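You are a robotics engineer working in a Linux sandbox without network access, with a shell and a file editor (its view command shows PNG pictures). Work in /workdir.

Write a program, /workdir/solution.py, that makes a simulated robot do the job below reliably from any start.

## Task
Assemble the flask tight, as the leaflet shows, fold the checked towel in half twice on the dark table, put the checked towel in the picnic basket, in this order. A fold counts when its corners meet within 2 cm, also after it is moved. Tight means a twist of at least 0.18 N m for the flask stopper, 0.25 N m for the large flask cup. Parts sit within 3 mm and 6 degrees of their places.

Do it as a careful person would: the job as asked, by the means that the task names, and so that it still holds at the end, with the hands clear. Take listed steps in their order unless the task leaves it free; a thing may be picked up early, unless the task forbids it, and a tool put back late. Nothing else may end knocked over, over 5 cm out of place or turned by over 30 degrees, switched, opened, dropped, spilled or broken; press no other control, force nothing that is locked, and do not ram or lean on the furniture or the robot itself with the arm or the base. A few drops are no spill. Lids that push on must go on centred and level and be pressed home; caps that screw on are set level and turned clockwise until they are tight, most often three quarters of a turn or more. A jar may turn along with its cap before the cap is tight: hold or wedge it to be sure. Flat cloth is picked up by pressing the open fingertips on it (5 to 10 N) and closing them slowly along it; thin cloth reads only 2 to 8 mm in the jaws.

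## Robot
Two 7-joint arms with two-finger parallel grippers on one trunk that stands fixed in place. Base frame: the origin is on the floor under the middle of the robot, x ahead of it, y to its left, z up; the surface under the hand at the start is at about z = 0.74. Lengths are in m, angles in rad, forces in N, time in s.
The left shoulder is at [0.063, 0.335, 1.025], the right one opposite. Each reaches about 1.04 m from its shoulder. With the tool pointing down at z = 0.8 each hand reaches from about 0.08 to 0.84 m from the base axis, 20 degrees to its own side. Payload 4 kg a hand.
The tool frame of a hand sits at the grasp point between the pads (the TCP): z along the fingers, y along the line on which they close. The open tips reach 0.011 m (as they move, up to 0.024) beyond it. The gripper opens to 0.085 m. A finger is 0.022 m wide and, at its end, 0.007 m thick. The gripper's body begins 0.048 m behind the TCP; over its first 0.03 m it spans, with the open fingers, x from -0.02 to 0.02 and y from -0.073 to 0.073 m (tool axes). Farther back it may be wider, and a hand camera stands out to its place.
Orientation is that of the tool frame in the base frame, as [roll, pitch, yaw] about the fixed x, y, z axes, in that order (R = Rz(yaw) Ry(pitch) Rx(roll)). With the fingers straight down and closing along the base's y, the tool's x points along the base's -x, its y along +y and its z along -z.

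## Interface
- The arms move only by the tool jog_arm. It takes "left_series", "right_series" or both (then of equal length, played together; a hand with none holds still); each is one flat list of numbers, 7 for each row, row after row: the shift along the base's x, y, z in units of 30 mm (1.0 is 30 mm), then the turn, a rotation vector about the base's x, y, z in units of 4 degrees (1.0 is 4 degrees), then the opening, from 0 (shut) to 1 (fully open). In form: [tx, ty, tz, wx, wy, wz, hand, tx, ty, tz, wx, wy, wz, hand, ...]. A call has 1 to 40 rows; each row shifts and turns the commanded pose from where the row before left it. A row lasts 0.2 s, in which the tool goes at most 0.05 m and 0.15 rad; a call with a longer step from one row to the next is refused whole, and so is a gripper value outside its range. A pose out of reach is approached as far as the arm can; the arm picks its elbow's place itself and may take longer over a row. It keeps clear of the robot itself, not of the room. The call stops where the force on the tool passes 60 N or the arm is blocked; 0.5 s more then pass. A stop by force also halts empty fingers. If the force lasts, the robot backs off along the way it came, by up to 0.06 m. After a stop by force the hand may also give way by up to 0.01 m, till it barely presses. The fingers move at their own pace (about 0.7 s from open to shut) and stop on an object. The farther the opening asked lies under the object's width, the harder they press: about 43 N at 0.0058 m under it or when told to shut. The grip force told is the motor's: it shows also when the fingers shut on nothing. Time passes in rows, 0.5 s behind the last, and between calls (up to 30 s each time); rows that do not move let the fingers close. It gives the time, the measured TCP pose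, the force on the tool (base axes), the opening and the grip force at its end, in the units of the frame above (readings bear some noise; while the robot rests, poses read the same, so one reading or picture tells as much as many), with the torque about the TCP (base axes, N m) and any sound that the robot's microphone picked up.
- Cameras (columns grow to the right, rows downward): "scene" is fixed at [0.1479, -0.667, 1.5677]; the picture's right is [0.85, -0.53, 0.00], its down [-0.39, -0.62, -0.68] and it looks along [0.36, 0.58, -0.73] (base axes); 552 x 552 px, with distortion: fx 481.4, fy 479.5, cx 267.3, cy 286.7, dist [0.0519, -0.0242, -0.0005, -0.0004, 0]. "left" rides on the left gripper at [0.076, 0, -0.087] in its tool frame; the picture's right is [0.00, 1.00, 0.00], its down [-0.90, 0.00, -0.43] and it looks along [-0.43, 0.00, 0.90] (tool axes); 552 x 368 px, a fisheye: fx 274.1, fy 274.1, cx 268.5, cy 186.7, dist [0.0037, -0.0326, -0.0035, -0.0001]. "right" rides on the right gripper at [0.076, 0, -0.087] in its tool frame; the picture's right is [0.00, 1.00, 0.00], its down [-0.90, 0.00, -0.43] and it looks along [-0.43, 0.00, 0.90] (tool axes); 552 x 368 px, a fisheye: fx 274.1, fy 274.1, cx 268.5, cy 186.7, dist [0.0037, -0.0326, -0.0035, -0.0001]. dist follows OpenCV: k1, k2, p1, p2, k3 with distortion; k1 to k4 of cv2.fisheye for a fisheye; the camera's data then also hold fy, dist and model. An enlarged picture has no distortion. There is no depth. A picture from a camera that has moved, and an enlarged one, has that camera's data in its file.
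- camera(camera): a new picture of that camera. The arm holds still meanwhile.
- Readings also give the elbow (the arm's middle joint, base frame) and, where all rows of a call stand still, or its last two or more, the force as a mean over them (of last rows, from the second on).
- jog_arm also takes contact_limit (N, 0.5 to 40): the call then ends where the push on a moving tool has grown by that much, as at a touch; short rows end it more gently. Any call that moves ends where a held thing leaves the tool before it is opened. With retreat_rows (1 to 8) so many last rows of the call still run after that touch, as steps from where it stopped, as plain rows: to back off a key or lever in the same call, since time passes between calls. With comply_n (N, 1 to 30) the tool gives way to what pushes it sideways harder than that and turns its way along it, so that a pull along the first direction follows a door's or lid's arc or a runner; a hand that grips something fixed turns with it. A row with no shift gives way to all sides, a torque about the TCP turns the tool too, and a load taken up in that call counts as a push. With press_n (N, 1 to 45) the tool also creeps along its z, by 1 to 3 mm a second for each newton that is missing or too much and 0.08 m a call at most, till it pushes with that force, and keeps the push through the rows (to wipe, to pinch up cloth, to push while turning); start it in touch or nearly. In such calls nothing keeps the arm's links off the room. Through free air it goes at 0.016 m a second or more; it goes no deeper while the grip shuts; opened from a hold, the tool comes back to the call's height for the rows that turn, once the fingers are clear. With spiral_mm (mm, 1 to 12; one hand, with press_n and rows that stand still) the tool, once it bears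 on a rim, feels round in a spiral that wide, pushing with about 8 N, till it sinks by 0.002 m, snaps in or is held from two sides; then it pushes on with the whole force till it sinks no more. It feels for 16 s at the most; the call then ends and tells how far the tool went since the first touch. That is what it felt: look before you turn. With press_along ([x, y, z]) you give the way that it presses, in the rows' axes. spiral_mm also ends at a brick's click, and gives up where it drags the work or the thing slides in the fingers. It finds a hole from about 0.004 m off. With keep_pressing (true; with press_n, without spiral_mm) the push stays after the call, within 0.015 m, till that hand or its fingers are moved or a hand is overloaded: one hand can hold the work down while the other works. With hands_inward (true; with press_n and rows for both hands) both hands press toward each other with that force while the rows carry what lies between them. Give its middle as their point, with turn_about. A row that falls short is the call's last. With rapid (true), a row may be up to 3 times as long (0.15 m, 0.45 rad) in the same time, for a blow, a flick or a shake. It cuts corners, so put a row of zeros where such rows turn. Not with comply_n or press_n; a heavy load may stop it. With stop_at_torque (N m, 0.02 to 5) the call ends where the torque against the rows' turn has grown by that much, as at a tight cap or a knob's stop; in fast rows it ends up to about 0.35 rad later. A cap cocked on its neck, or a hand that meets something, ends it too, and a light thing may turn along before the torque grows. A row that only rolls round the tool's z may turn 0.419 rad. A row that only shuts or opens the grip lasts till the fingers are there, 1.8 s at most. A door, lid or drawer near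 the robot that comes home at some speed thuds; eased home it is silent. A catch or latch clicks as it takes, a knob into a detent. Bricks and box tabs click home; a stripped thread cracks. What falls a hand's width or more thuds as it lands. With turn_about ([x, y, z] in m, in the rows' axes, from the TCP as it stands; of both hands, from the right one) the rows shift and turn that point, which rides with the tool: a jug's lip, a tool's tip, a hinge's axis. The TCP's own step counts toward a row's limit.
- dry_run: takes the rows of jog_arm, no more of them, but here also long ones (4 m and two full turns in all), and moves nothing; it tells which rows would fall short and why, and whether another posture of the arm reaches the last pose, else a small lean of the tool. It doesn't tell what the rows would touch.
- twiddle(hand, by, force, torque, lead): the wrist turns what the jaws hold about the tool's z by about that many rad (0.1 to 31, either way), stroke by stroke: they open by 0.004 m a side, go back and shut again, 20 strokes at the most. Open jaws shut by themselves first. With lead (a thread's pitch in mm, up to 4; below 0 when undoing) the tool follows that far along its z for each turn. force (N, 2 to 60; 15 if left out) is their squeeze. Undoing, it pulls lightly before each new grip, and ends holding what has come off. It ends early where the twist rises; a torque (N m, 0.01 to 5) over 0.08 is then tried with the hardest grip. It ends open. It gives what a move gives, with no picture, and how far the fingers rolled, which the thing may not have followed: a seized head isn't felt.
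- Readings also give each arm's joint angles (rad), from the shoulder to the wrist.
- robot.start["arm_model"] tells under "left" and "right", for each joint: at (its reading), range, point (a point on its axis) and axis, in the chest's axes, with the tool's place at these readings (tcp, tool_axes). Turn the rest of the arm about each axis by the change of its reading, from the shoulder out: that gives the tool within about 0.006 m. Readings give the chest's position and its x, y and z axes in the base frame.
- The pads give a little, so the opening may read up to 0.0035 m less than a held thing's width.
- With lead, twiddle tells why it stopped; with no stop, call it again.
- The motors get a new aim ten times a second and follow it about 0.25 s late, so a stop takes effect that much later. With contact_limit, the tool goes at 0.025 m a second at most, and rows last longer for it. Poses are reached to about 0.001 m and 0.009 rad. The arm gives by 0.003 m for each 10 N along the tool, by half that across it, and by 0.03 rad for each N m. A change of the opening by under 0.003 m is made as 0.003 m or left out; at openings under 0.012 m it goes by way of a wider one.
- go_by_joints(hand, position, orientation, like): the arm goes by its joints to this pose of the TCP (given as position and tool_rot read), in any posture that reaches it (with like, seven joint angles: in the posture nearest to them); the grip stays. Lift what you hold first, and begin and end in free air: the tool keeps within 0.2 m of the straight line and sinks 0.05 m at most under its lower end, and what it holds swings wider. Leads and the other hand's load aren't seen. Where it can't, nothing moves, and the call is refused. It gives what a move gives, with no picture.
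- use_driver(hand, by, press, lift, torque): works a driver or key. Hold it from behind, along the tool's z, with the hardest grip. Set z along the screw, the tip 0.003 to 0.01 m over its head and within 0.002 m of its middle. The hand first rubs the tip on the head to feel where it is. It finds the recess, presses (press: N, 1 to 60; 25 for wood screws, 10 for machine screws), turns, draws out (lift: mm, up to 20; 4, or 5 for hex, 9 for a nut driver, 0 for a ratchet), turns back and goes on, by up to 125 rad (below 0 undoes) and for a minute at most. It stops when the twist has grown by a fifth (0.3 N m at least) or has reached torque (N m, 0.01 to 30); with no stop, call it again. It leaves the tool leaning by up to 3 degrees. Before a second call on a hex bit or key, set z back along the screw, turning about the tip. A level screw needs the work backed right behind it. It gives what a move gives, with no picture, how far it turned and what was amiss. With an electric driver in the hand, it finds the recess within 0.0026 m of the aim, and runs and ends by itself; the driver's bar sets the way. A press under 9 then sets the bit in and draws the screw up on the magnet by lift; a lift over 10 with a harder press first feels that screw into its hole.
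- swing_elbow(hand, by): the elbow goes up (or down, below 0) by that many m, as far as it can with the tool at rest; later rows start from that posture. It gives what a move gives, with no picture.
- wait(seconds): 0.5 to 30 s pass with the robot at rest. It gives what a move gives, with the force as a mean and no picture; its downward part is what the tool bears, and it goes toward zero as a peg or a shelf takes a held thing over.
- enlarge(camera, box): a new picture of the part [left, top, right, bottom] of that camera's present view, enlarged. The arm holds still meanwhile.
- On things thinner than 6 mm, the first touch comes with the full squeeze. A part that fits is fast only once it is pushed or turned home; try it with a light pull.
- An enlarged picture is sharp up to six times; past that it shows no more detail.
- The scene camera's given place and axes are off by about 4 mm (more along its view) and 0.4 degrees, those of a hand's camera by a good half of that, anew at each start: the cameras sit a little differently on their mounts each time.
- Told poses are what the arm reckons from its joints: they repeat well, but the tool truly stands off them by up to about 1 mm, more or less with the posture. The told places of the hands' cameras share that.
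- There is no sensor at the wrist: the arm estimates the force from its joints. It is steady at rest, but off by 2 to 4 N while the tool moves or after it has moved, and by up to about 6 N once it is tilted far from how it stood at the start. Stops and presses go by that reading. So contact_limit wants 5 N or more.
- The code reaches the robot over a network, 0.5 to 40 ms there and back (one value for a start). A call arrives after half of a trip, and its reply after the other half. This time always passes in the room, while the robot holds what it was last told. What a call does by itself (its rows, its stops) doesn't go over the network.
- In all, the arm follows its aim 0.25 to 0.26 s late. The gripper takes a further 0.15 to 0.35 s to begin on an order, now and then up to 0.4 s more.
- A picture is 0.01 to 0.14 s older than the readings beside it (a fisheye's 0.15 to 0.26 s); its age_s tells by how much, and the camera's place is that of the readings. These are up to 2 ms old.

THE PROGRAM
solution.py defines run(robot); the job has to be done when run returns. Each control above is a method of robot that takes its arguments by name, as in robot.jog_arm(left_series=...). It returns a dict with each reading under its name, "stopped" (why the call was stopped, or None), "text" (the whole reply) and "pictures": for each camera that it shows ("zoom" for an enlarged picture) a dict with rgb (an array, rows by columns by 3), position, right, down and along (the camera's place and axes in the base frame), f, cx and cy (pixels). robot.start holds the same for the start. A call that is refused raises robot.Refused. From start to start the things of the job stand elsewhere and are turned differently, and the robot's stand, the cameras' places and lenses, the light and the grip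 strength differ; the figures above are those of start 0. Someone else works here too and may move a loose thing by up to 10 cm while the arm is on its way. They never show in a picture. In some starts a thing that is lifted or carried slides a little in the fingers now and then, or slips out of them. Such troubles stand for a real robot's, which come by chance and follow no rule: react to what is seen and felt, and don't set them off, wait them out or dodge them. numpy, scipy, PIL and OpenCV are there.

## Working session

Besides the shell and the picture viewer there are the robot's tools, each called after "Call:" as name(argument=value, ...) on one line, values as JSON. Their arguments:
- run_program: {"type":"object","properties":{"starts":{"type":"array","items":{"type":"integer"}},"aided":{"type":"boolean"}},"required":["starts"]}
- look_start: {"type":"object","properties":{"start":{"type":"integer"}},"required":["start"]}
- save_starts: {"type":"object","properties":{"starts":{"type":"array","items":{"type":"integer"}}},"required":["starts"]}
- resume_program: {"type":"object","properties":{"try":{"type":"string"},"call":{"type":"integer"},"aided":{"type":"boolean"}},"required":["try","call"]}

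Start 0 reads:
clock: 0.0
left_position: [0.4341, 0.4413, 1.1157]
left_tool_rot: [3.141, 0.003, 3.142]
left_ft_force: [0.0, 0.0, 0.0]
left_ft_torque: [0.0, 0.0, 0.0]
left_opening: 0.0851
left_finger_force: 0.0
left_joint angles: [0.534, 0.264, 1.108, 1.461, -0.237, 1.559, -2.578]
left_elbow: [0.1641, 0.2789, 1.43]
right_position: [0.3749, -0.0232, 1.1013]
right_tool_rot: [3.139, -0.002, 3.141]
right_ft_force: [0.0, 0.0, 0.0]
right_ft_torque: [0.0, 0.0, 0.0]
right_opening: 0.0851
right_finger_force: 0.1
right_joint angles: [0.738, 0.304, -0.042, 1.316, 0.009, 1.52, 2.363]
right_elbow: [0.1569, -0.249, 1.426]
chest position: [0.0001, 0.0, 1.0247]
chest axes: [[1.0, 0.0, 0.0], [0.0, 1.0, 0.0], [0.0, 0.0, 1.0]]
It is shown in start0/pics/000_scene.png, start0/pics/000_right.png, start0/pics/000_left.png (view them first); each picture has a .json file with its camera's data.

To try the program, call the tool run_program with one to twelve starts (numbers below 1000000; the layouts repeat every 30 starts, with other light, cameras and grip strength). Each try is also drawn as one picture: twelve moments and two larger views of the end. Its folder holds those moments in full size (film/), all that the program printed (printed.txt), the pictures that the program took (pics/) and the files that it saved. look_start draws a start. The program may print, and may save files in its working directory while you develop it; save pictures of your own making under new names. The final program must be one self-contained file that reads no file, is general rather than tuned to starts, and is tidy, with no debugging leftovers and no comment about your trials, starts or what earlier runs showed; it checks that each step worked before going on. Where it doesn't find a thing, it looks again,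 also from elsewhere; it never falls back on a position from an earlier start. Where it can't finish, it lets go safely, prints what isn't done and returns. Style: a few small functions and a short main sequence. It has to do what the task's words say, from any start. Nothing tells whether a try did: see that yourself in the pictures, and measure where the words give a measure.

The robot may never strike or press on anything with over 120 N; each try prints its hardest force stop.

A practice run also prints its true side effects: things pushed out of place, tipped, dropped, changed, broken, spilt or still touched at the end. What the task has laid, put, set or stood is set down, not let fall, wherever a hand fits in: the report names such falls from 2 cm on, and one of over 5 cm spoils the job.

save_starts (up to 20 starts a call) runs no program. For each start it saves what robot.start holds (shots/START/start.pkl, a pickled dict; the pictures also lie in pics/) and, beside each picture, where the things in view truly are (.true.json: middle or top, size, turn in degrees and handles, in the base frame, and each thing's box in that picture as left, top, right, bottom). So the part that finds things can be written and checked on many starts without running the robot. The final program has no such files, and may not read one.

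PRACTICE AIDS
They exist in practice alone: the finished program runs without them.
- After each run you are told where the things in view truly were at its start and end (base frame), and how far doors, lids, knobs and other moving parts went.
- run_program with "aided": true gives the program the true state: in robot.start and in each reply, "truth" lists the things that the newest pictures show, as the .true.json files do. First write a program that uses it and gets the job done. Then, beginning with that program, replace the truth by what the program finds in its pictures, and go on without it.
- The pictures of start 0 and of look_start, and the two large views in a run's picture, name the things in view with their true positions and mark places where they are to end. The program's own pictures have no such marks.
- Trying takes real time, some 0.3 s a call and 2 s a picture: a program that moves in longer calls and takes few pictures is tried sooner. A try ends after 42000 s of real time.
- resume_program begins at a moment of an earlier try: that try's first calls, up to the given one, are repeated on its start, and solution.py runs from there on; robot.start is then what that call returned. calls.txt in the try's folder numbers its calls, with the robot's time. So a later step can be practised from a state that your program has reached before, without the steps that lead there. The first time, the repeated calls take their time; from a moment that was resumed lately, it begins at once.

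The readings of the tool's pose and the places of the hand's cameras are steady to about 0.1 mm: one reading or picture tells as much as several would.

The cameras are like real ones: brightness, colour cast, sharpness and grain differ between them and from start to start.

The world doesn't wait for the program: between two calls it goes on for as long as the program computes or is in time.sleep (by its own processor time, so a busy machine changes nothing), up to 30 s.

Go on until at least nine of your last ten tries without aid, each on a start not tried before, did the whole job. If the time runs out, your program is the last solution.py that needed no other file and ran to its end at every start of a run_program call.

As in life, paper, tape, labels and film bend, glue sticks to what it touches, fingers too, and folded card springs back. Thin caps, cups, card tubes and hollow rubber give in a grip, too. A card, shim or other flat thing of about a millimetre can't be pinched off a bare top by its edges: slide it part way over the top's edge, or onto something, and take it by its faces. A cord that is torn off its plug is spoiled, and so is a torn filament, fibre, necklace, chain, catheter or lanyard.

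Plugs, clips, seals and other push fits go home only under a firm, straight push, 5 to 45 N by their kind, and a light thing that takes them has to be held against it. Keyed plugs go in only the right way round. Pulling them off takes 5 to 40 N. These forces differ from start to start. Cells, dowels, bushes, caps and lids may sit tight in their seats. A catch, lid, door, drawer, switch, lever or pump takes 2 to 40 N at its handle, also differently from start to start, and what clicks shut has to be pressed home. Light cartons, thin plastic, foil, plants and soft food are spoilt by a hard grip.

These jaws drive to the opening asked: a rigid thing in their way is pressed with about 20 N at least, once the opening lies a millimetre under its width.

```bash
cd /workdir; ls -laR . | head -50; cat start0/pics/*.json; nproc; free -g; python3 -c "import cv2, numpy, scipy; print(cv2.__version__, numpy.__version__, scipy.__version__)"
```

```text
.:
total 16
drwxr-xr-x  4 agent agent 4096 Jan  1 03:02 .
drwxr-xr-x 22 root  root  4096 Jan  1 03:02 ..
drwxr-xr-x  2 agent agent 4096 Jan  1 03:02 pics
drwxr-xr-x  3 agent agent 4096 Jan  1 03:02 start0

./pics:
total 8
drwxr-xr-x 2 agent agent 4096 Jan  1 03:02 .
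drwxr-xr-x 4 agent agent 4096 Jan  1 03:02 ..

./start0:
total 12
drwxr-xr-x 3 agent agent 4096 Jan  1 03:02 .
drwxr-xr-x 4 agent agent 4096 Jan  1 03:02 ..
drwxr-xr-x 2 agent agent 4096 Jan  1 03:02 pics

./start0/pics:
total 1064
drwxr-xr-x 2 agent agent   4096 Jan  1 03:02 .
drwxr-xr-x 3 agent agent   4096 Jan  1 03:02 ..
-rw-r--r-- 1 agent agent    273 Jan  1  1970 000_left.json
-rw-r--r-- 1 agent agent 294613 Jan  1  1970 000_left.png
-rw-r--r-- 1 agent agent    274 Jan  1  1970 000_right.json
-rw-r--r-- 1 agent agent 294899 Jan  1  1970 000_right.png
-rw-r--r-- 1 agent agent    276 Jan  1  1970 000_scene.json
-rw-r--r-- 1 agent agent 476028 Jan  1  1970 000_scene.png
{"position": [0.3578, 0.4412, 1.2024], "right": [0.0001, 1.0, 0.0009], "down": [0.9011, -0.0005, 0.4337], "along": [0.4337, 0.0009, -0.9011], "f": 274.1, "cx": 268.5, "cy": 186.7, "fy": 274.1, "dist": [0.0037, -0.0326, -0.0035, -0.0001], "model": "fisheye", "age_s": 0.235}{"position": [0.2993, -0.022, 1.1885], "right": [-0.0002, 1.0, 0.0031], "down": [0.9032, -0.0011, 0.4291], "along": [0.4291, 0.0029, -0.9032], "f": 274.1, "cx": 268.5, "cy": 186.7, "fy": 274.1, "dist": [0.0037, -0.0326, -0.0035, -0.0001], "model": "fisheye", "age_s": 0.221}{"position": [0.1479, -0.667, 1.5677], "right": [0.846, -0.5332, 0.0], "down": [-0.3901, -0.619, -0.6817], "along": [0.3634, 0.5767, -0.7317], "f": 481.4, "cx": 267.3, "cy": 286.7, "fy": 479.5, "dist": [0.0519, -0.0242, -0.0005, -0.0004, 0], "model": "radial", "age_s": 0.133}2
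               total        used        free      shared  buff/cache   available
Mem:               3           0           3           0           0           3
Swap:              0           0           0
4.12.0 2.3.5 1.16.1
```

View /workdir/start0/pics/000_scene.png

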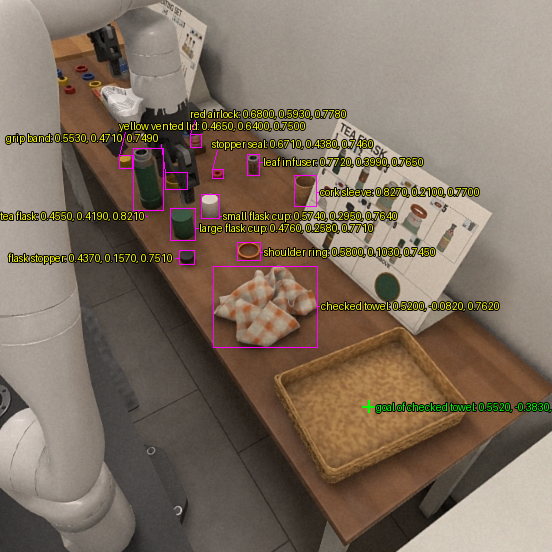

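View /workdir/start0/pics/000_right.png

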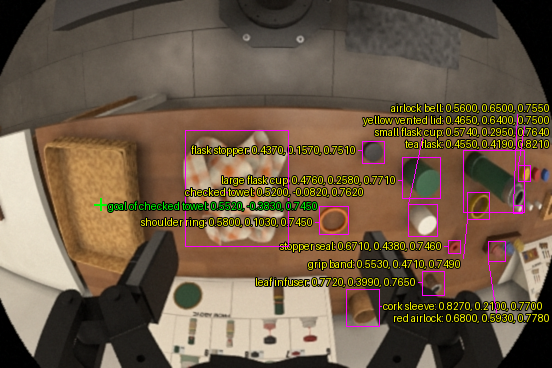

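View /workdir/start0/pics/000_left.png

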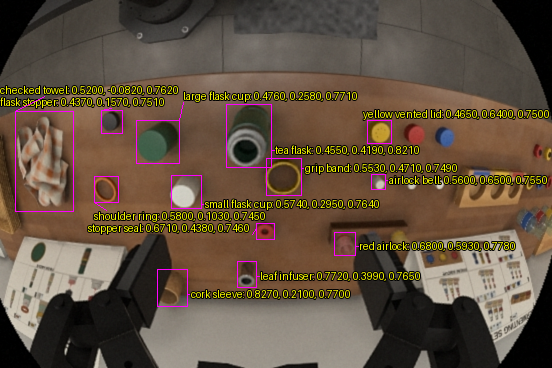

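Call:
save_starts(starts=[0,1,2,3,4,5,6,7,8,9,10,11,12,13,14,15,16,17,18,19])

```text
shots/0: start.pkl, pics/000_scene.true.json, pics/000_right.true.json, pics/000_left.true.json
shots/1: start.pkl, pics/000_scene.true.json, pics/000_right.true.json, pics/000_left.true.json
shots/2: start.pkl, pics/000_scene.true.json, pics/000_right.true.json, pics/000_left.true.json
shots/3: start.pkl, pics/000_scene.true.json, pics/000_right.true.json, pics/000_left.true.json
shots/4: start.pkl, pics/000_scene.true.json, pics/000_right.true.json, pics/000_left.true.json
shots/5: start.pkl, pics/000_scene.true.json, pics/000_right.true.json, pics/000_left.true.json
shots/6: start.pkl, pics/000_scene.true.json, pics/000_right.true.json, pics/000_left.true.json
shots/7: start.pkl, pics/000_scene.true.json, pics/000_right.true.json, pics/000_left.true.json
shots/8: start.pkl, pics/000_scene.true.json, pics/000_right.true.json, pics/000_left.true.json
shots/9: start.pkl, pics/000_scene.true.json, pics/000_right.true.json, pics/000_left.true.json
shots/10: start.pkl, pics/000_scene.true.json, pics/000_right.true.json, pics/000_left.true.json
shots/11: start.pkl, pics/000_scene.true.json, pics/000_right.true.json, pics/000_left.true.json
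shots/12: start.pkl, pics/000_scene.true.json, pics/000_right.true.json, pics/000_left.true.json
shots/13: start.pkl, pics/000_scene.true.json, pics/000_right.true.json, pics/000_left.true.json
shots/14: start.pkl, pics/000_scene.true.json, pics/000_right.true.json, pics/000_left.true.json
shots/15: start.pkl, pics/000_scene.true.json, pics/000_right.true.json, pics/000_left.true.json
shots/16: start.pkl, pics/000_scene.true.json, pics/000_right.true.json, pics/000_left.true.json
shots/17: start.pkl, pics/000_scene.true.json, pics/000_right.true.json, pics/000_left.true.json
shots/18: start.pkl, pics/000_scene.true.json, pics/000_right.true.json, pics/000_left.true.json
shots/19: start.pkl, pics/000_scene.true.json, pics/000_right.true.json, pics/000_left.true.json
```

Call:
look_start(start=1)

```text
clock: 0.0
left_position: [0.4594, 0.0224, 1.1476]
left_tool_rot: [3.141, 0.0, -3.14]
left_ft_force: [0.0, 0.0, 0.0]
left_ft_torque: [0.0, 0.0, 0.0]
left_opening: 0.0853
left_finger_force: 0.0
left_joint angles: [0.628, 0.485, -0.054, 0.894, 0.026, 1.763, 2.47]
left_elbow: [0.2222, 0.2191, 1.397]
right_position: [0.522, -0.3639, 1.057]
right_tool_rot: [-3.141, 0.0, 3.141]
right_ft_force: [0.0, 0.0, 0.0]
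right_ft_torque: [0.0, 0.0, 0.0]
right_opening: 0.0853
right_finger_force: 0.0
right_joint angles: [0.604, 0.538, 1.162, 1.386, -0.49, 1.529, -2.618]
right_elbow: [0.2471, -0.2119, 1.383]
chest position: [0.0001, 0.0, 1.0248]
chest axes: [[1.0, 0.0, 0.0], [0.0, 1.0, 0.0], [0.0, 0.0, 1.0]]
pictures: runs/002_start1/pics/000_scene.png, runs/002_start1/pics/000_right.png, runs/002_start1/pics/000_left.png
```

```bash
cd /workdir; ls . shots/0 shots/0/pics; cat shots/0/pics/000_scene.true.json; echo; python3 -c "
import pickle
s=pickle.load(open('shots/0/start.pkl','rb'))
for k,v in s.items():
    if k!='pictures': print(k, repr(v)[:3000])
for k,v in s['pictures'].items(): print(k,{a:(b if a!='rgb' else b.shape) for a,b in v.items()})
"
```

```text
.:
pics
runs
shots
start0

shots/0:
pics
start.pkl

shots/0/pics:
000_left.json
000_left.png
000_left.true.json
000_right.json
000_right.png
000_right.true.json
000_scene.json
000_scene.png
000_scene.true.json
{"time_s": 0.0, "things": [{"name": "tea flask", "centre": [0.455, 0.419, 0.821], "size": [0.06, 0.06, 0.162], "yaw": 79.0, "tilt": 0, "foot_top_z": [0.74, 0.902], "box": [133, 148, 163, 210]}, {"name": "cork sleeve", "centre": [0.827, 0.21, 0.77], "size": [0.061, 0.061, 0.06], "yaw": 154.0, "tilt": 0, "foot_top_z": [0.74, 0.8], "box": [294, 175, 316, 206]}, {"name": "grip band", "centre": [0.553, 0.471, 0.749], "size": [0.061, 0.061, 0.018], "yaw": -159.0, "tilt": 0, "foot_top_z": [0.74, 0.758], "box": [165, 172, 187, 189]}, {"name": "shoulder ring", "centre": [0.58, 0.103, 0.745], "size": [0.057, 0.057, 0.01], "yaw": -107.0, "tilt": 0, "foot_top_z": [0.74, 0.75], "box": [237, 242, 260, 260]}, {"name": "leaf infuser", "centre": [0.772, 0.399, 0.765], "size": [0.035, 0.035, 0.05], "yaw": -30.0, "tilt": 0, "foot_top_z": [0.74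, 0.79], "box": [247, 154, 259, 175]}, {"name": "stopper seal", "centre": [0.671, 0.438, 0.746], "size": [0.035, 0.035, 0.012], "yaw": -28.0, "tilt": 0, "foot_top_z": [0.74, 0.752], "box": [212, 169, 223, 178]}, {"name": "small flask cup", "centre": [0.574, 0.295, 0.764], "size": [0.044, 0.044, 0.048], "yaw": -39.0, "tilt": 0, "foot_top_z": [0.74, 0.788], "box": [201, 194, 219, 218]}, {"name": "flask stopper", "centre": [0.437, 0.157, 0.751], "size": [0.035, 0.035, 0.023], "yaw": 141.0, "tilt": 0, "foot_top_z": [0.74, 0.763], "box": [179, 250, 194, 264]}, {"name": "large flask cup", "centre": [0.476, 0.258, 0.771], "size": [0.054, 0.054, 0.062], "yaw": -36.0, "tilt": 0, "foot_top_z": [0.74, 0.802], "box": [170, 208, 195, 240]}, {"name": "checked towel", "centre": [0.52, -0.082, 0.762], "corners": [[0.599, -0.019, 0.78], [0.404, -0.037, 0.753], [0.451, -0.166, 0.752], [0.609, -0.141, 0.748]], "top_z": 0.803, "own_corners": [[0.526, -0.019, 0.741], [0.616, -0.112, 0.78], [0.513, -0.101, 0.795], [0.446, 0.011, 0.741]], "lies_open": 0.22, "box": [213, 266, 317, 347]}, {"name": "dark table", "top": [0.63, 0.46, 0.74], "size": [2.0, 0.5], "yaw": -90.0}, {"name": "picnic basket", "top": [0.552, -0.383, 0.745], "size": [0.195, 0.28], "yaw": -97.0}, {"name": "yellow vented lid", "centre": [0.465, 0.64, 0.75], "size": [0.036, 0.036, 0.02], "yaw": -90.0, "tilt": 0, "foot_top_z": [0.74, 0.76], "box": [119, 155, 132, 168]}, {"name": "airlock bell", "centre": [0.56, 0.65, 0.755], "size": [0.018, 0.018, 0.031], "yaw": -90.0, "tilt": 0, "foot_top_z": [0.74, 0.771]}, {"name": "red airlock", "centre": [0.68, 0.593, 0.778], "size": [0.03, 0.03, 0.061], "yaw": -90.0, "tilt": 0, "foot_top_z": [0.748, 0.809], "box": [190, 134, 201, 147]}]}
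stopped None
text 'clock: 0.0\nleft_position: [0.4341, 0.4413, 1.1157]\nleft_tool_rot: [3.141, 0.003, 3.142]\nleft_ft_force: [0.0, 0.0, 0.0]\nleft_ft_torque: [0.0, 0.0, 0.0]\nleft_opening: 0.0851\nleft_finger_force: 0.0\nleft_joint angles: [0.534, 0.264, 1.108, 1.461, -0.237, 1.559, -2.578]\nleft_elbow: [0.1641, 0.2789, 1.43]\nright_position: [0.3749, -0.0232, 1.1013]\nright_tool_rot: [3.139, -0.002, 3.141]\nright_ft_force: [0.0, 0.0, 0.0]\nright_ft_torque: [0.0, 0.0, 0.0]\nright_opening: 0.0851\nright_finger_force: 0.1\nright_joint angles: [0.738, 0.304, -0.042, 1.316, 0.009, 1.52, 2.363]\nright_elbow: [0.1569, -0.249, 1.426]\nchest position: [0.0001, 0.0, 1.0247]\nchest axes: [[1.0, 0.0, 0.0], [0.0, 1.0, 0.0], [0.0, 0.0, 1.0]]'
clock 0.0
left_position [0.4341, 0.4413, 1.1157]
left_tool_rot [3.141, 0.003, 3.142]
left_ft_force [0.0, 0.0, 0.0]
left_ft_torque [0.0, 0.0, 0.0]
left_opening 0.0851
left_finger_force 0.0
left_joint angles [0.534, 0.264, 1.108, 1.461, -0.237, 1.559, -2.578]
left_elbow [0.1641, 0.2789, 1.43]
right_position [0.3749, -0.0232, 1.1013]
right_tool_rot [3.139, -0.002, 3.141]
right_ft_force [0.0, 0.0, 0.0]
right_ft_torque [0.0, 0.0, 0.0]
right_opening 0.0851
right_finger_force 0.1
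right_joint angles [0.738, 0.304, -0.042, 1.316, 0.009, 1.52, 2.363]
right_elbow [0.1569, -0.249, 1.426]
chest position [0.0001, 0.0, 1.0247]
chest axes [[1.0, 0.0, 0.0], [0.0, 1.0, 0.0], [0.0, 0.0, 1.0]]
arm_model {'left': {'at': [0.53442, 0.26372, 1.10898, 1.46014, -0.23702, 1.55875, -2.57872], 'range': [[-3.05433, 3.05433], [-2.19911, 2.19911], [-3.05433, 3.05433], [0.03491, 2.53073], [-3.05433, 3.05433], [-2.04204, 2.04204], [-3.05433, 3.05433]], 'point': [[0.06, 0.33, -0.1284], [0.0627, 0.3346, 0.0], [0.1132, 0.3122, 0.2031], [0.1637, 0.279, 0.4047], [0.3432, 0.3849, 0.4014], [0.4329, 0.4413, 0.4005], [0.4336, 0.4412, 0.233]], 'axis': [[0.0, 0.0, -1.0], [0.5093, 0.8606, 0.0], [0.2243, -0.1327, 0.9654], [-0.5169, 0.8236, 0.2333], [0.8458, 0.5334, -0.0089], [-0.5334, 0.8459, -0.0016], [0.0035, 0.0003, -1.0]], 'slides': [False, False, False, False, False, False, False], 'tcp': [0.4341, 0.4412, 0.091], 'tool_axes': [[-1.0, 0.0003, -0.0035], [0.0003, 1.0, 0.0003], [0.0035, 0.0003, -1.0]]}, 'right': {'at': [0.73915, 0.30456, -0.04119, 1.31615, 0.0096, 1.52053, 2.363], 'range': [[-3.05433, 3.05433], [-2.19911, 2.19911], [-3.05433, 3.05433], [0.03491, 2.53073], [-3.05433, 3.05433], [-2.04204, 2.04204], [-3.05433, 3.05433]], 'point': [[0.06, -0.33, -0.1284], [0.0636, -0.334, 0.0], [0.1145, -0.2962, 0.2007], [0.1567, -0.2492, 0.4015], [0.3003, -0.0984, 0.3912], [0.3755, -0.0239, 0.386], [0.3751, -0.0234, 0.2185]], 'axis': [[0.0, 0.0, 1.0], [-0.6736, 0.7391, 0.0], [-0.2216, -0.202, -0.954], [-0.7021, 0.712, 0.0123], [-0.7107, -0.7017, 0.0496], [-0.7025, 0.7117, 0.0028], [0.0015, -0.0025, 1.0]], 'slides': [False, False, False, False, False, False, False], 'tcp': [0.3749, -0.023, 0.0765], 'tool_axes': [[-1.0, -0.0003, 0.0015], [-0.0003, 1.0, 0.0025], [-0.0015, 0.0025, -1.0]]}}
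scene {'position': array([ 0.1479, -0.667 ,  1.5677]), 'right': array([ 0.846 , -0.5332,  0.    ]), 'down': array([-0.3901, -0.619 , -0.6817]), 'along': array([ 0.3634,  0.5767, -0.7317]), 'f': 481.4, 'cx': 267.3, 'cy': 286.7, 'fy': 479.5, 'dist': array([ 0.0519, -0.0242, -0.0005, -0.0004,  0.    ]), 'model': 'radial', 'age_s': 0.133, 'rgb': (552, 552, 3)}
right {'position': array([ 0.2993, -0.022 ,  1.1885]), 'right': array([-2.0e-04,  1.0e+00,  3.1e-03]), 'down': array([ 0.9032, -0.0011,  0.4291]), 'along': array([ 0.4291,  0.0029, -0.9032]), 'f': 274.1, 'cx': 268.5, 'cy': 186.7, 'fy': 274.1, 'dist': array([ 0.0037, -0.0326, -0.0035, -0.0001]), 'model': 'fisheye', 'age_s': 0.221, 'rgb': (368, 552, 3)}
left {'position': array([0.3578, 0.4412, 1.2024]), 'right': array([1.e-04, 1.e+00, 9.e-04]), 'down': array([ 9.011e-01, -5.000e-04,  4.337e-01]), 'along': array([ 4.337e-01,  9.000e-04, -9.011e-01]), 'f': 274.1, 'cx': 268.5, 'cy': 186.7, 'fy': 274.1, 'dist': array([ 0.0037, -0.0326, -0.0035, -0.0001]), 'model': 'fisheye', 'age_s': 0.235, 'rgb': (368, 552, 3)}
```

View /workdir/runs/002_start1/pics/000_scene.png

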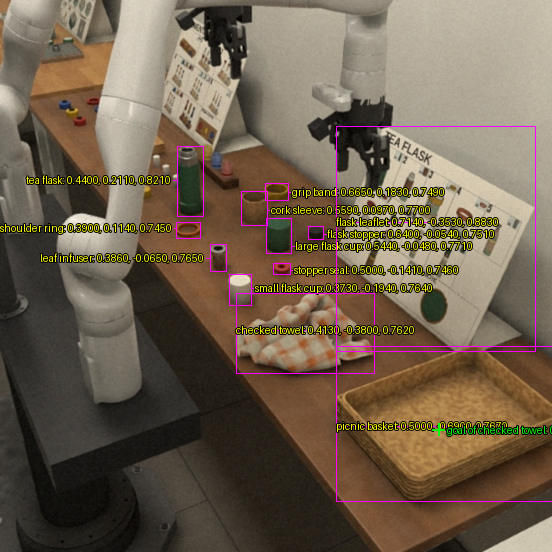

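Call:
save_starts(starts=[20,21,22,23,24,25,26,27,28,29])

```text
shots/20: start.pkl, pics/000_scene.true.json, pics/000_right.true.json, pics/000_left.true.json
shots/21: start.pkl, pics/000_scene.true.json, pics/000_right.true.json, pics/000_left.true.json
shots/22: start.pkl, pics/000_scene.true.json, pics/000_right.true.json, pics/000_left.true.json
shots/23: start.pkl, pics/000_scene.true.json, pics/000_right.true.json, pics/000_left.true.json
shots/24: start.pkl, pics/000_scene.true.json, pics/000_right.true.json, pics/000_left.true.json
shots/25: start.pkl, pics/000_scene.true.json, pics/000_right.true.json, pics/000_left.true.json
shots/26: start.pkl, pics/000_scene.true.json, pics/000_right.true.json, pics/000_left.true.json
shots/27: start.pkl, pics/000_scene.true.json, pics/000_right.true.json, pics/000_left.true.json
shots/28: start.pkl, pics/000_scene.true.json, pics/000_right.true.json, pics/000_left.true.json
shots/29: start.pkl, pics/000_scene.true.json, pics/000_right.true.json, pics/000_left.true.json
```

```bash
cd /workdir; mkdir -p dev; cat > dev/tab.py <<'E'
import json,pickle,numpy as np
def truth(s):
    T={}
    for c in ('scene','left','right'):
        for t in json.load(open(f'shots/{s}/pics/000_{c}.true.json'))['things']:
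            T.setdefault(t['name'],t)
    return T
if __name__=='__main__':
  names=set()
  for s in range(30):
    T=truth(s); names|=set(T)
    st=pickle.load(open(f'shots/{s}/start.pkl','rb'))
    print('==',s,'L',st['left_position'],'R',st['right_position'],'cam',st['pictures']['scene']['position'],st['pictures']['scene']['along'])
    for n,t in T.items():
        if n in('dark table','picnic basket','flask leaflet'): print('   ',n,{k:v for k,v in t.items() if k not in('name','box')})
    print('   ',' | '.join(f"{n.split()[0][:5]}{n.split()[-1][:3]} {t['centre'][0]:.2f},{t['centre'][1]:.2f}" for n,t in T.items() if 'centre' in t and n in ('tea flask','cork sleeve','grip band','shoulder ring','leaf infuser','stopper seal','small flask cup','flask stopper','large flask cup','checked towel')))
  print(names)
E
python3 dev/tab.py
cat > solution.py <<'E'
def run(robot):
    robot.enlarge(camera="scene", box=[300,110,500,340])
    robot.enlarge(camera="scene", box=[310,120,410,230])
    robot.enlarge(camera="scene", box=[390,170,500,280])
    robot.enlarge(camera="scene", box=[120,130,320,280])
E
```

```text
== 0 L [0.4341, 0.4413, 1.1157] R [0.3749, -0.0232, 1.1013] cam [ 0.1479 -0.667   1.5677] [ 0.3634  0.5767 -0.7317]
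    dark table {'top': [0.63, 0.46, 0.74], 'size': [2.0, 0.5], 'yaw': -90.0}
    picnic basket {'top': [0.552, -0.383, 0.745], 'size': [0.195, 0.28], 'yaw': -97.0}
    teafla 0.46,0.42 | corksle 0.83,0.21 | gripban 0.55,0.47 | shoulrin 0.58,0.10 | leafinf 0.77,0.40 | stoppsea 0.67,0.44 | smallcup 0.57,0.29 | flasksto 0.44,0.16 | largecup 0.48,0.26 | checktow 0.52,-0.08
== 1 L [0.4594, 0.0224, 1.1476] R [0.522, -0.3639, 1.057] cam [-0.1813 -1.3547  1.6321] [ 0.3979  0.7312 -0.5541]
    dark table {'top': [0.53, 0.16, 0.74], 'size': [2.0, 0.5], 'yaw': -90.0}
    picnic basket {'top': [0.5, -0.69, 0.745], 'size': [0.195, 0.28], 'yaw': -90.0}
    flask leaflet {'centre': [0.714, -0.353, 0.883], 'size': [0.42, 0.145, 0.287], 'yaw': -89.0, 'tilt': 0, 'foot_top_z': [0.74, 1.027]}
    teafla 0.44,0.21 | corksle 0.56,0.10 | gripban 0.67,0.18 | shoulrin 0.39,0.11 | leafinf 0.39,-0.07 | stoppsea 0.50,-0.14 | smallcup 0.37,-0.19 | flasksto 0.64,-0.05 | largecup 0.54,-0.05 | checktow 0.41,-0.38
== 2 L [0.3928, 0.2394, 1.1184] R [0.455, -0.0664, 1.0606] cam [ 0.2049 -0.9238  1.4502] [ 0.2557  0.7515 -0.6082]
    dark table {'top': [0.58, 0.41, 0.74], 'size': [2.0, 0.5], 'yaw': -90.0}
    picnic basket {'top': [0.512, -0.433, 0.745], 'size': [0.195, 0.28], 'yaw': -93.0}
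    flask leaflet {'centre': [0.757, -0.14, 0.883], 'size': [0.42, 0.145, 0.287], 'yaw': -89.0, 'tilt': 0, 'foot_top_z': [0.74, 1.027]}
    teafla 0.51,0.28 | corksle 0.65,0.19 | gripban 0.39,0.29 | shoulrin 0.51,0.38 | leafinf 0.71,0.43 | stoppsea 0.56,0.09 | smallcup 0.54,0.17 | flasksto 0.61,0.28 | largecup 0.64,0.38 | checktow 0.55,-0.13
== 3 L [0.3811, 0.2579, 1.1219] R [0.4473, -0.1057, 1.0852] cam [ 0.2191 -0.9249  1.1042] [ 0.253   0.9118 -0.3234]
    dark table {'top': [0.53, 0.46, 0.74], 'size': [2.0, 0.5], 'yaw': -90.0}
    picnic basket {'top': [0.468, -0.342, 0.745], 'size': [0.195, 0.28], 'yaw': -86.0}
    flask leaflet {'centre': [0.714, -0.074, 0.883], 'size': [0.42, 0.145, 0.287], 'yaw': -90.0, 'tilt': 0, 'foot_top_z': [0.74, 1.027]}
    teafla 0.54,0.27 | corksle 0.65,0.30 | gripban 0.63,0.19 | shoulrin 0.50,0.51 | leafinf 0.59,0.45 | stoppsea 0.47,0.40 | smallcup 0.37,0.30 | flasksto 0.52,0.12 | largecup 0.67,0.38 | checktow 0.44,-0.04
== 4 L [0.4054, 0.2169, 1.1246] R [0.4196, -0.188, 1.0787] cam [-0.1003  1.0486  1.6137] [ 0.4196 -0.704  -0.5729]
    dark table {'top': [0.58, 0.41, 0.74], 'size': [2.0, 0.5], 'yaw': -90.0}
    picnic basket {'top': [0.5, -0.412, 0.745], 'size': [0.195, 0.28], 'yaw': -81.0}
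    flask leaflet {'centre': [0.764, -0.115, 0.883], 'size': [0.42, 0.145, 0.287], 'yaw': -90.0, 'tilt': 0, 'foot_top_z': [0.74, 1.027]}
    teafla 0.52,0.05 | corksle 0.48,0.48 | gripban 0.77,0.20 | shoulrin 0.51,0.33 | leafinf 0.66,0.47 | stoppsea 0.59,0.40 | smallcup 0.39,0.07 | flasksto 0.41,0.13 | largecup 0.52,0.20 | checktow 0.46,-0.11
== 5 L [0.4166, 0.3506, 1.0712] R [0.376, -0.0163, 1.0771] cam [ 0.2027 -0.7248  1.5264] [ 0.2672  0.6608 -0.7014]
    dark table {'top': [0.58, 0.51, 0.74], 'size': [2.0, 0.5], 'yaw': -90.0}
    picnic basket {'top': [0.579, -0.356, 0.745], 'size': [0.195, 0.28], 'yaw': -95.0}
    flask leaflet {'centre': [0.765, 0.006, 0.883], 'size': [0.42, 0.145, 0.287], 'yaw': -91.0, 'tilt': 0, 'foot_top_z': [0.74, 1.027]}
    teafla 0.53,0.41 | corksle 0.58,0.50 | gripban 0.62,0.14 | shoulrin 0.43,0.20 | leafinf 0.37,0.30 | stoppsea 0.42,0.51 | smallcup 0.52,0.20 | flasksto 0.55,0.30 | largecup 0.67,0.38 | checktow 0.47,-0.07
== 6 L [0.4706, 0.2725, 1.0899] R [0.4456, -0.1135, 1.1278] cam [ 0.1155 -0.9338  1.3572] [ 0.3686  0.7618 -0.5328]
    dark table {'top': [0.58, 0.41, 0.74], 'size': [2.0, 0.5], 'yaw': -90.0}
    picnic basket {'top': [0.587, -0.452, 0.745], 'size': [0.195, 0.28], 'yaw': -95.0}
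    flask leaflet {'centre': [0.733, -0.094, 0.883], 'size': [0.42, 0.145, 0.287], 'yaw': -96.0, 'tilt': 0, 'foot_top_z': [0.74, 1.027]}
    teafla 0.48,0.27 | corksle 0.58,0.05 | gripban 0.55,0.17 | shoulrin 0.41,0.11 | leafinf 0.57,0.34 | stoppsea 0.63,0.25 | smallcup 0.74,0.34 | flasksto 0.38,0.40 | largecup 0.66,0.44 | checktow 0.48,-0.18
== 7 L [0.4855, 0.2434, 1.0402] R [0.4491, -0.1006, 1.0961] cam [-0.2141  0.9603  1.6294] [ 0.5351 -0.637  -0.5549]
    dark table {'top': [0.63, 0.46, 0.74], 'size': [2.0, 0.5], 'yaw': -90.0}
    picnic basket {'top': [0.551, -0.37, 0.745], 'size': [0.195, 0.28], 'yaw': -86.0}
    flask leaflet {'centre': [0.809, -0.057, 0.883], 'size': [0.42, 0.145, 0.287], 'yaw': -90.0, 'tilt': 0, 'foot_top_z': [0.74, 1.027]}
    teafla 0.53,0.28 | corksle 0.70,0.44 | gripban 0.59,0.08 | shoulrin 0.56,0.41 | leafinf 0.57,0.17 | stoppsea 0.71,0.23 | smallcup 0.43,0.22 | flasksto 0.45,0.40 | largecup 0.62,0.29 | checktow 0.57,-0.09
== 8 L [0.4759, 0.4087, 1.0804] R [0.3757, -0.0189, 1.1189] cam [-0.1398 -1.1618  1.2261] [ 0.4145  0.8634 -0.2876]
    dark table {'top': [0.58, 0.51, 0.74], 'size': [2.0, 0.5], 'yaw': -90.0}
    picnic basket {'top': [0.501, -0.314, 0.745], 'size': [0.195, 0.28], 'yaw': -87.0}
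    teafla 0.52,0.28 | corksle 0.66,0.52 | gripban 0.49,0.15 | shoulrin 0.52,0.51 | leafinf 0.59,0.41 | stoppsea 0.43,0.34 | smallcup 0.60,0.12 | flasksto 0.60,0.28 | largecup 0.42,0.45 | checktow 0.54,-0.03
== 9 L [0.4007, 0.2247, 1.1327] R [0.4354, -0.1493, 1.1388] cam [0.0998 0.725  1.5494] [ 0.4188 -0.6163 -0.6669]
    dark table {'top': [0.58, 0.41, 0.74], 'size': [2.0, 0.5], 'yaw': -90.0}
    picnic basket {'top': [0.564, -0.42, 0.745], 'size': [0.195, 0.28], 'yaw': -90.0}
    flask leaflet {'centre': [0.762, -0.076, 0.883], 'size': [0.42, 0.145, 0.287], 'yaw': -90.0, 'tilt': 0, 'foot_top_z': [0.74, 1.027]}
    teafla 0.76,0.29 | corksle 0.64,0.45 | gripban 0.45,0.29 | shoulrin 0.48,0.08 | leafinf 0.56,-0.00 | stoppsea 0.47,0.38 | smallcup 0.57,0.33 | flasksto 0.54,0.22 | largecup 0.60,0.11 | checktow 0.53,-0.17
== 10 L [0.3912, 0.4901, 1.1481] R [0.376, 0.0103, 1.1002] cam [0.0332 0.9165 1.426 ] [ 0.4928 -0.6497 -0.5788]
    dark table {'top': [0.58, 0.61, 0.74], 'size': [2.0, 0.5], 'yaw': -90.0}
    picnic basket {'top': [0.609, -0.241, 0.745], 'size': [0.195, 0.28], 'yaw': -87.0}
    flask leaflet {'centre': [0.704, 0.102, 0.883], 'size': [0.42, 0.145, 0.287], 'yaw': -92.0, 'tilt': 0, 'foot_top_z': [0.74, 1.027]}
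    teafla 0.38,0.58 | corksle 0.57,0.58 | gripban 0.66,0.42 | shoulrin 0.45,0.47 | leafinf 0.70,0.54 | stoppsea 0.47,0.60 | smallcup 0.57,0.49 | flasksto 0.57,0.21 | largecup 0.38,0.38 | checktow 0.47,0.10
== 11 L [0.4842, 0.2472, 1.0512] R [0.4454, -0.1145, 1.0551] cam [0.0509 0.7486 1.4591] [ 0.4258 -0.6554 -0.6238]
    dark table {'top': [0.58, 0.41, 0.74], 'size': [2.0, 0.5], 'yaw': -90.0}
    picnic basket {'top': [0.552, -0.463, 0.745], 'size': [0.195, 0.28], 'yaw': -95.0}
    flask leaflet {'centre': [0.768, -0.107, 0.883], 'size': [0.42, 0.145, 0.287], 'yaw': -90.0, 'tilt': 0, 'foot_top_z': [0.74, 1.027]}
    teafla 0.37,0.18 | corksle 0.52,0.20 | gripban 0.61,0.00 | shoulrin 0.72,0.26 | leafinf 0.61,0.16 | stoppsea 0.50,0.10 | smallcup 0.54,0.47 | flasksto 0.61,0.26 | largecup 0.69,0.41 | checktow 0.52,-0.14
== 12 L [0.4007, 0.2253, 1.1262] R [0.442, -0.1264, 1.0825] cam [-0.0597  0.7278  1.5037] [ 0.4476 -0.6004 -0.6627]
    dark table {'top': [0.53, 0.46, 0.74], 'size': [2.0, 0.5], 'yaw': -90.0}
    picnic basket {'top': [0.495, -0.382, 0.745], 'size': [0.195, 0.28], 'yaw': -83.0}
    flask leaflet {'centre': [0.701, 0.002, 0.883], 'size': [0.42, 0.145, 0.287], 'yaw': -90.0, 'tilt': 0, 'foot_top_z': [0.74, 1.027]}
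    teafla 0.56,0.30 | corksle 0.54,0.50 | gripban 0.67,0.40 | shoulrin 0.42,0.45 | leafinf 0.56,0.22 | stoppsea 0.46,0.24 | smallcup 0.38,0.14 | flasksto 0.52,0.38 | largecup 0.48,0.11 | checktow 0.41,-0.09
== 13 L [0.4807, 0.3924, 1.05] R [0.3761, -0.0007, 1.0658] cam [0.0659 0.2434 2.2169] [ 0.3041 -0.0349 -0.952 ]
    dark table {'top': [0.63, 0.56, 0.74], 'size': [2.0, 0.5], 'yaw': -90.0}
    picnic basket {'top': [0.658, -0.281, 0.745], 'size': [0.195, 0.28], 'yaw': -84.0}
    flask leaflet {'centre': [0.774, 0.119, 0.883], 'size': [0.42, 0.145, 0.287], 'yaw': -93.0, 'tilt': 0, 'foot_top_z': [0.74, 1.027]}
    teafla 0.70,0.40 | corksle 0.46,0.67 | gripban 0.59,0.18 | shoulrin 0.52,0.49 | leafinf 0.50,0.41 | stoppsea 0.43,0.48 | smallcup 0.60,0.28 | flasksto 0.42,0.29 | largecup 0.66,0.54 | checktow 0.59,0.01
== 14 L [0.4515, 0.303, 1.1085] R [0.3747, -0.0394, 1.1309] cam [ 0.1375 -0.7554  1.5445] [ 0.2861  0.6424 -0.7109]
    dark table {'top': [0.58, 0.51, 0.74], 'size': [2.0, 0.5], 'yaw': -90.0}
    picnic basket {'top': [0.499, -0.373, 0.745], 'size': [0.195, 0.28], 'yaw': -88.0}
    teafla 0.59,0.17 | corksle 0.47,0.53 | gripban 0.50,0.15 | shoulrin 0.42,0.25 | leafinf 0.58,0.42 | stoppsea 0.40,0.48 | smallcup 0.67,0.42 | flasksto 0.61,0.55 | largecup 0.53,0.34 | checktow 0.53,-0.06
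== 15 L [0.3201, 0.5643, 1.1432] R [0.5115, -0.1831, 1.0401] cam [0.2063 0.137  1.9807] [ 0.2557 -0.0655 -0.9645]
    dark table {'top': [0.63, 0.36, 0.74], 'size': [2.0, 0.5], 'yaw': -90.0}
    picnic basket {'top': [0.575, -0.497, 0.745], 'size': [0.195, 0.28], 'yaw': -91.0}
    flask leaflet {'centre': [0.793, -0.155, 0.883], 'size': [0.42, 0.145, 0.287], 'yaw': -96.0, 'tilt': 0, 'foot_top_z': [0.74, 1.027]}
    teafla 0.64,0.11 | corksle 0.66,0.36 | gripban 0.43,0.07 | shoulrin 0.66,0.23 | leafinf 0.76,0.34 | stoppsea 0.43,0.30 | smallcup 0.82,0.18 | flasksto 0.40,0.20 | largecup 0.55,0.03 | checktow 0.51,-0.21
== 16 L [0.4049, 0.2186, 1.1107] R [0.4354, -0.1462, 1.0529] cam [-1.0000e-04  3.0400e-02  1.8739e+00] [ 0.3655 -0.0306 -0.9303]
    dark table {'top': [0.53, 0.36, 0.74], 'size': [2.0, 0.5], 'yaw': -90.0}
    picnic basket {'top': [0.44, -0.484, 0.745], 'size': [0.195, 0.28], 'yaw': -92.0}
    flask leaflet {'centre': [0.714, -0.165, 0.883], 'size': [0.42, 0.145, 0.287], 'yaw': -90.0, 'tilt': 0, 'foot_top_z': [0.74, 1.027]}
    teafla 0.57,0.37 | corksle 0.55,0.04 | gripban 0.44,0.46 | shoulrin 0.40,0.36 | leafinf 0.50,0.27 | stoppsea 0.67,0.30 | smallcup 0.46,0.06 | flasksto 0.37,0.17 | largecup 0.47,0.17 | checktow 0.45,-0.24
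== 17 L [0.4128, 0.2023, 1.1393] R [0.5052, -0.2017, 1.0467] cam [-0.2587  1.2646  1.9597] [ 0.3515 -0.6885 -0.6343]
    dark table {'top': [0.53, 0.36, 0.74], 'size': [2.0, 0.5], 'yaw': -90.0}
    picnic basket {'top': [0.441, -0.488, 0.745], 'size': [0.195, 0.28], 'yaw': -86.0}
    flask leaflet {'centre': [0.713, -0.164, 0.883], 'size': [0.42, 0.145, 0.287], 'yaw': -89.0, 'tilt': 0, 'foot_top_z': [0.74, 1.027]}
    teafla 0.51,-0.01 | corksle 0.39,0.45 | gripban 0.59,0.31 | shoulrin 0.53,0.11 | leafinf 0.69,0.19 | stoppsea 0.31,0.27 | smallcup 0.54,0.22 | flasksto 0.40,0.18 | largecup 0.46,0.35 | checktow 0.49,-0.21
== 18 L [0.4085, 0.2117, 1.1424] R [0.4312, -0.1592, 1.1095] cam [ 6.0000e-04 -9.2040e-01  1.5088e+00] [ 0.4294  0.6513 -0.6256]
    dark table {'top': [0.58, 0.31, 0.74], 'size': [2.0, 0.5], 'yaw': -90.0}
    picnic basket {'top': [0.543, -0.528, 0.745], 'size': [0.195, 0.28], 'yaw': -80.0}
    flask leaflet {'centre': [0.743, -0.175, 0.883], 'size': [0.42, 0.145, 0.287], 'yaw': -91.0, 'tilt': 0, 'foot_top_z': [0.74, 1.027]}
    teafla 0.56,0.11 | corksle 0.70,0.34 | gripban 0.49,0.34 | shoulrin 0.68,0.23 | leafinf 0.58,0.23 | stoppsea 0.42,0.08 | smallcup 0.41,0.30 | flasksto 0.67,0.09 | largecup 0.44,0.01 | checktow 0.52,-0.23
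== 19 L [0.4798, 0.2559, 1.0486] R [0.4473, -0.1074, 1.1337] cam [ 0.0237 -0.8025  1.5168] [ 0.34    0.6607 -0.6692]
    dark table {'top': [0.53, 0.36, 0.74], 'size': [2.0, 0.5], 'yaw': -90.0}
    picnic basket {'top': [0.537, -0.42, 0.745], 'size': [0.195, 0.28], 'yaw': -86.0}
    flask leaflet {'centre': [0.662, -0.059, 0.883], 'size': [0.42, 0.145, 0.287], 'yaw': -90.0, 'tilt': 0, 'foot_top_z': [0.74, 1.027]}
    teafla 0.49,0.41 | corksle 0.51,0.32 | gripban 0.64,0.38 | shoulrin 0.67,0.25 | leafinf 0.31,0.01 | stoppsea 0.51,0.10 | smallcup 0.53,0.03 | flasksto 0.34,0.18 | largecup 0.48,0.20 | checktow 0.45,-0.22
== 20 L [0.4639, 0.2825, 1.0839] R [0.4435, -0.1204, 1.0819] cam [ 0.1472 -0.7503  1.5683] [ 0.3365  0.5905 -0.7336]
    dark table {'top': [0.58, 0.41, 0.74], 'size': [2.0, 0.5], 'yaw': -90.0}
    picnic basket {'top': [0.505, -0.447, 0.745], 'size': [0.195, 0.28], 'yaw': -92.0}
    flask leaflet {'centre': [0.764, -0.115, 0.883], 'size': [0.42, 0.145, 0.287], 'yaw': -90.0, 'tilt': 0, 'foot_top_z': [0.74, 1.027]}
    teafla 0.62,0.17 | corksle 0.66,0.44 | gripban 0.44,0.30 | shoulrin 0.46,0.17 | leafinf 0.51,0.25 | stoppsea 0.38,0.19 | smallcup 0.48,0.50 | flasksto 0.35,0.11 | largecup 0.56,0.40 | checktow 0.48,-0.18
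== 21 L [0.4593, -0.0308, 1.1478] R [0.4135, -0.4841, 1.0734] cam [-0.0055  0.1274  1.676 ] [ 0.4507 -0.433  -0.7807]
    dark table {'top': [0.58, 0.01, 0.74], 'size': [2.0, 0.5], 'yaw': -90.0}
    picnic basket {'top': [0.528, -0.856, 0.745], 'size': [0.195, 0.28], 'yaw': -90.0}
    flask leaflet {'centre': [0.759, -0.511, 0.883], 'size': [0.42, 0.145, 0.287], 'yaw': -90.0, 'tilt': 0, 'foot_top_z': [0.74, 1.027]}
    teafla 0.71,-0.24 | corksle 0.66,-0.04 | gripban 0.61,-0.37 | shoulrin 0.55,-0.21 | leafinf 0.58,0.06 | stoppsea 0.60,-0.14 | smallcup 0.42,0.04 | flasksto 0.46,-0.34 | largecup 0.49,-0.04 | checktow 0.47,-0.55
== 22 L [0.4331, 0.1544, 1.0684] R [0.4627, -0.2857, 1.1032] cam [-0.036   1.1918  1.879 ] [ 0.3371 -0.7212 -0.6052]
    dark table {'top': [0.68, 0.31, 0.74], 'size': [2.0, 0.5], 'yaw': -90.0}
    picnic basket {'top': [0.592, -0.452, 0.745], 'size': [0.195, 0.28], 'yaw': -95.0}
    teafla 0.51,0.04 | corksle 0.67,0.34 | gripban 0.85,0.14 | shoulrin 0.67,0.21 | leafinf 0.52,0.31 | stoppsea 0.47,0.23 | smallcup 0.78,0.05 | flasksto 0.56,0.21 | largecup 0.68,0.04 | checktow 0.60,-0.24
== 23 L [0.4684, 0.2754, 1.0546] R [0.4386, -0.1376, 1.0672] cam [ 0.1964 -0.2189  1.8597] [ 0.2289  0.1942 -0.9539]
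    dark table {'top': [0.58, 0.41, 0.74], 'size': [2.0, 0.5], 'yaw': -90.0}
    picnic basket {'top': [0.607, -0.452, 0.745], 'size': [0.195, 0.28], 'yaw': -89.0}
    flask leaflet {'centre': [0.743, -0.07, 0.883], 'size': [0.42, 0.145, 0.287], 'yaw': -88.0, 'tilt': 0, 'foot_top_z': [0.74, 1.027]}
    teafla 0.60,0.14 | corksle 0.45,0.29 | gripban 0.46,0.14 | shoulrin 0.36,0.18 | leafinf 0.43,0.43 | stoppsea 0.36,0.45 | smallcup 0.60,0.37 | flasksto 0.74,0.33 | largecup 0.62,0.28 | checktow 0.54,-0.17
== 24 L [0.4407, 0.3185, 1.0941] R [0.4535, -0.0757, 1.0841] cam [ 0.0673 -0.0567  2.2196] [ 0.279   0.0196 -0.9601]
    dark table {'top': [0.58, 0.41, 0.74], 'size': [2.0, 0.5], 'yaw': -90.0}
    picnic basket {'top': [0.508, -0.428, 0.745], 'size': [0.195, 0.28], 'yaw': -93.0}
    flask leaflet {'centre': [0.761, -0.131, 0.883], 'size': [0.42, 0.145, 0.287], 'yaw': -91.0, 'tilt': 0, 'foot_top_z': [0.74, 1.027]}
    teafla 0.72,0.18 | corksle 0.47,0.35 | gripban 0.56,0.16 | shoulrin 0.46,0.46 | leafinf 0.39,0.22 | stoppsea 0.74,0.32 | smallcup 0.56,0.48 | flasksto 0.46,0.18 | largecup 0.60,0.36 | checktow 0.51,-0.17
== 25 L [0.5075, 0.1943, 1.0486] R [0.4981, -0.2169, 1.0606] cam [ 0.1294 -0.861   1.5373] [ 0.2219  0.6646 -0.7135]
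    dark table {'top': [0.53, 0.36, 0.74], 'size': [2.0, 0.5], 'yaw': -90.0}
    picnic basket {'top': [0.51, -0.495, 0.745], 'size': [0.195, 0.28], 'yaw': -91.0}
    flask leaflet {'centre': [0.714, -0.165, 0.883], 'size': [0.42, 0.145, 0.287], 'yaw': -90.0, 'tilt': 0, 'foot_top_z': [0.74, 1.027]}
    teafla 0.55,0.09 | corksle 0.68,0.19 | gripban 0.54,0.20 | shoulrin 0.67,0.34 | leafinf 0.32,0.12 | stoppsea 0.50,0.31 | smallcup 0.41,0.08 | flasksto 0.46,0.22 | largecup 0.44,0.40 | checktow 0.46,-0.23
== 26 L [0.4343, 0.1522, 1.0801] R [0.4386, -0.1368, 1.1091] cam [-0.1488 -0.2636  2.1966] [ 0.3883  0.1176 -0.914 ]
    dark table {'top': [0.53, 0.36, 0.74], 'size': [2.0, 0.5], 'yaw': -90.0}
    picnic basket {'top': [0.439, -0.52, 0.745], 'size': [0.195, 0.28], 'yaw': -92.0}
    flask leaflet {'centre': [0.706, -0.136, 0.883], 'size': [0.42, 0.145, 0.287], 'yaw': -89.0, 'tilt': 0, 'foot_top_z': [0.74, 1.027]}
    teafla 0.46,0.27 | corksle 0.44,0.45 | gripban 0.33,0.22 | shoulrin 0.39,0.12 | leafinf 0.65,0.20 | stoppsea 0.33,0.30 | smallcup 0.47,0.08 | flasksto 0.55,0.39 | largecup 0.49,-0.01 | checktow 0.42,-0.21
== 27 L [0.3885, 0.2449, 1.1242] R [0.4533, -0.0821, 1.0518] cam [ 0.2257 -0.0296  1.9296] [ 0.2743  0.0228 -0.9614]
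    dark table {'top': [0.63, 0.46, 0.74], 'size': [2.0, 0.5], 'yaw': -90.0}
    picnic basket {'top': [0.547, -0.406, 0.745], 'size': [0.195, 0.28], 'yaw': -96.0}
    flask leaflet {'centre': [0.763, -0.061, 0.883], 'size': [0.42, 0.145, 0.287], 'yaw': -89.0, 'tilt': 0, 'foot_top_z': [0.74, 1.027]}
    teafla 0.81,0.27 | corksle 0.43,0.33 | gripban 0.59,0.12 | shoulrin 0.65,0.22 | leafinf 0.42,0.14 | stoppsea 0.56,0.47 | smallcup 0.68,0.36 | flasksto 0.52,0.24 | largecup 0.78,0.44 | checktow 0.56,-0.09
== 28 L [0.4969, 0.2199, 1.0469] R [0.4167, -0.1952, 1.1043] cam [ 0.1799 -0.89    1.5605] [ 0.2339  0.6464 -0.7263]
    dark table {'top': [0.58, 0.31, 0.74], 'size': [2.0, 0.5], 'yaw': -90.0}
    picnic basket {'top': [0.541, -0.544, 0.745], 'size': [0.195, 0.28], 'yaw': -100.0}
    teafla 0.45,0.07 | corksle 0.51,0.41 | gripban 0.63,-0.07 | shoulrin 0.67,0.10 | leafinf 0.57,0.20 | stoppsea 0.67,0.32 | smallcup 0.43,0.21 | flasksto 0.53,0.10 | largecup 0.39,0.36 | checktow 0.48,-0.27
== 29 L [0.4592, 0.0196, 1.1485] R [0.4366, -0.3235, 1.0716] cam [-0.1088  0.301   1.6845] [ 0.4318 -0.3954 -0.8107]
    dark table {'top': [0.48, 0.21, 0.74], 'size': [2.0, 0.5], 'yaw': -90.0}
    picnic basket {'top': [0.426, -0.602, 0.745], 'size': [0.195, 0.28], 'yaw': -90.0}
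    flask leaflet {'centre': [0.664, -0.315, 0.883], 'size': [0.42, 0.145, 0.287], 'yaw': -90.0, 'tilt': 0, 'foot_top_z': [0.74, 1.027]}
    teafla 0.54,-0.05 | corksle 0.58,0.07 | gripban 0.28,0.22 | shoulrin 0.57,0.21 | leafinf 0.48,0.10 | stoppsea 0.49,-0.18 | smallcup 0.34,-0.15 | flasksto 0.65,0.14 | largecup 0.40,0.09 | checktow 0.39,-0.35
{'large flask cup', 'shoulder ring', 'small flask cup', 'picnic basket', 'leaf infuser', 'cork sleeve', 'tea flask', 'flask leaflet', 'yellow vented lid', 'red vented lid', 'dark table', 'grip band', 'checked towel', 'red airlock', 'stopper seal', 'blue airlock', 'flask stopper', 'airlock bell'}
```

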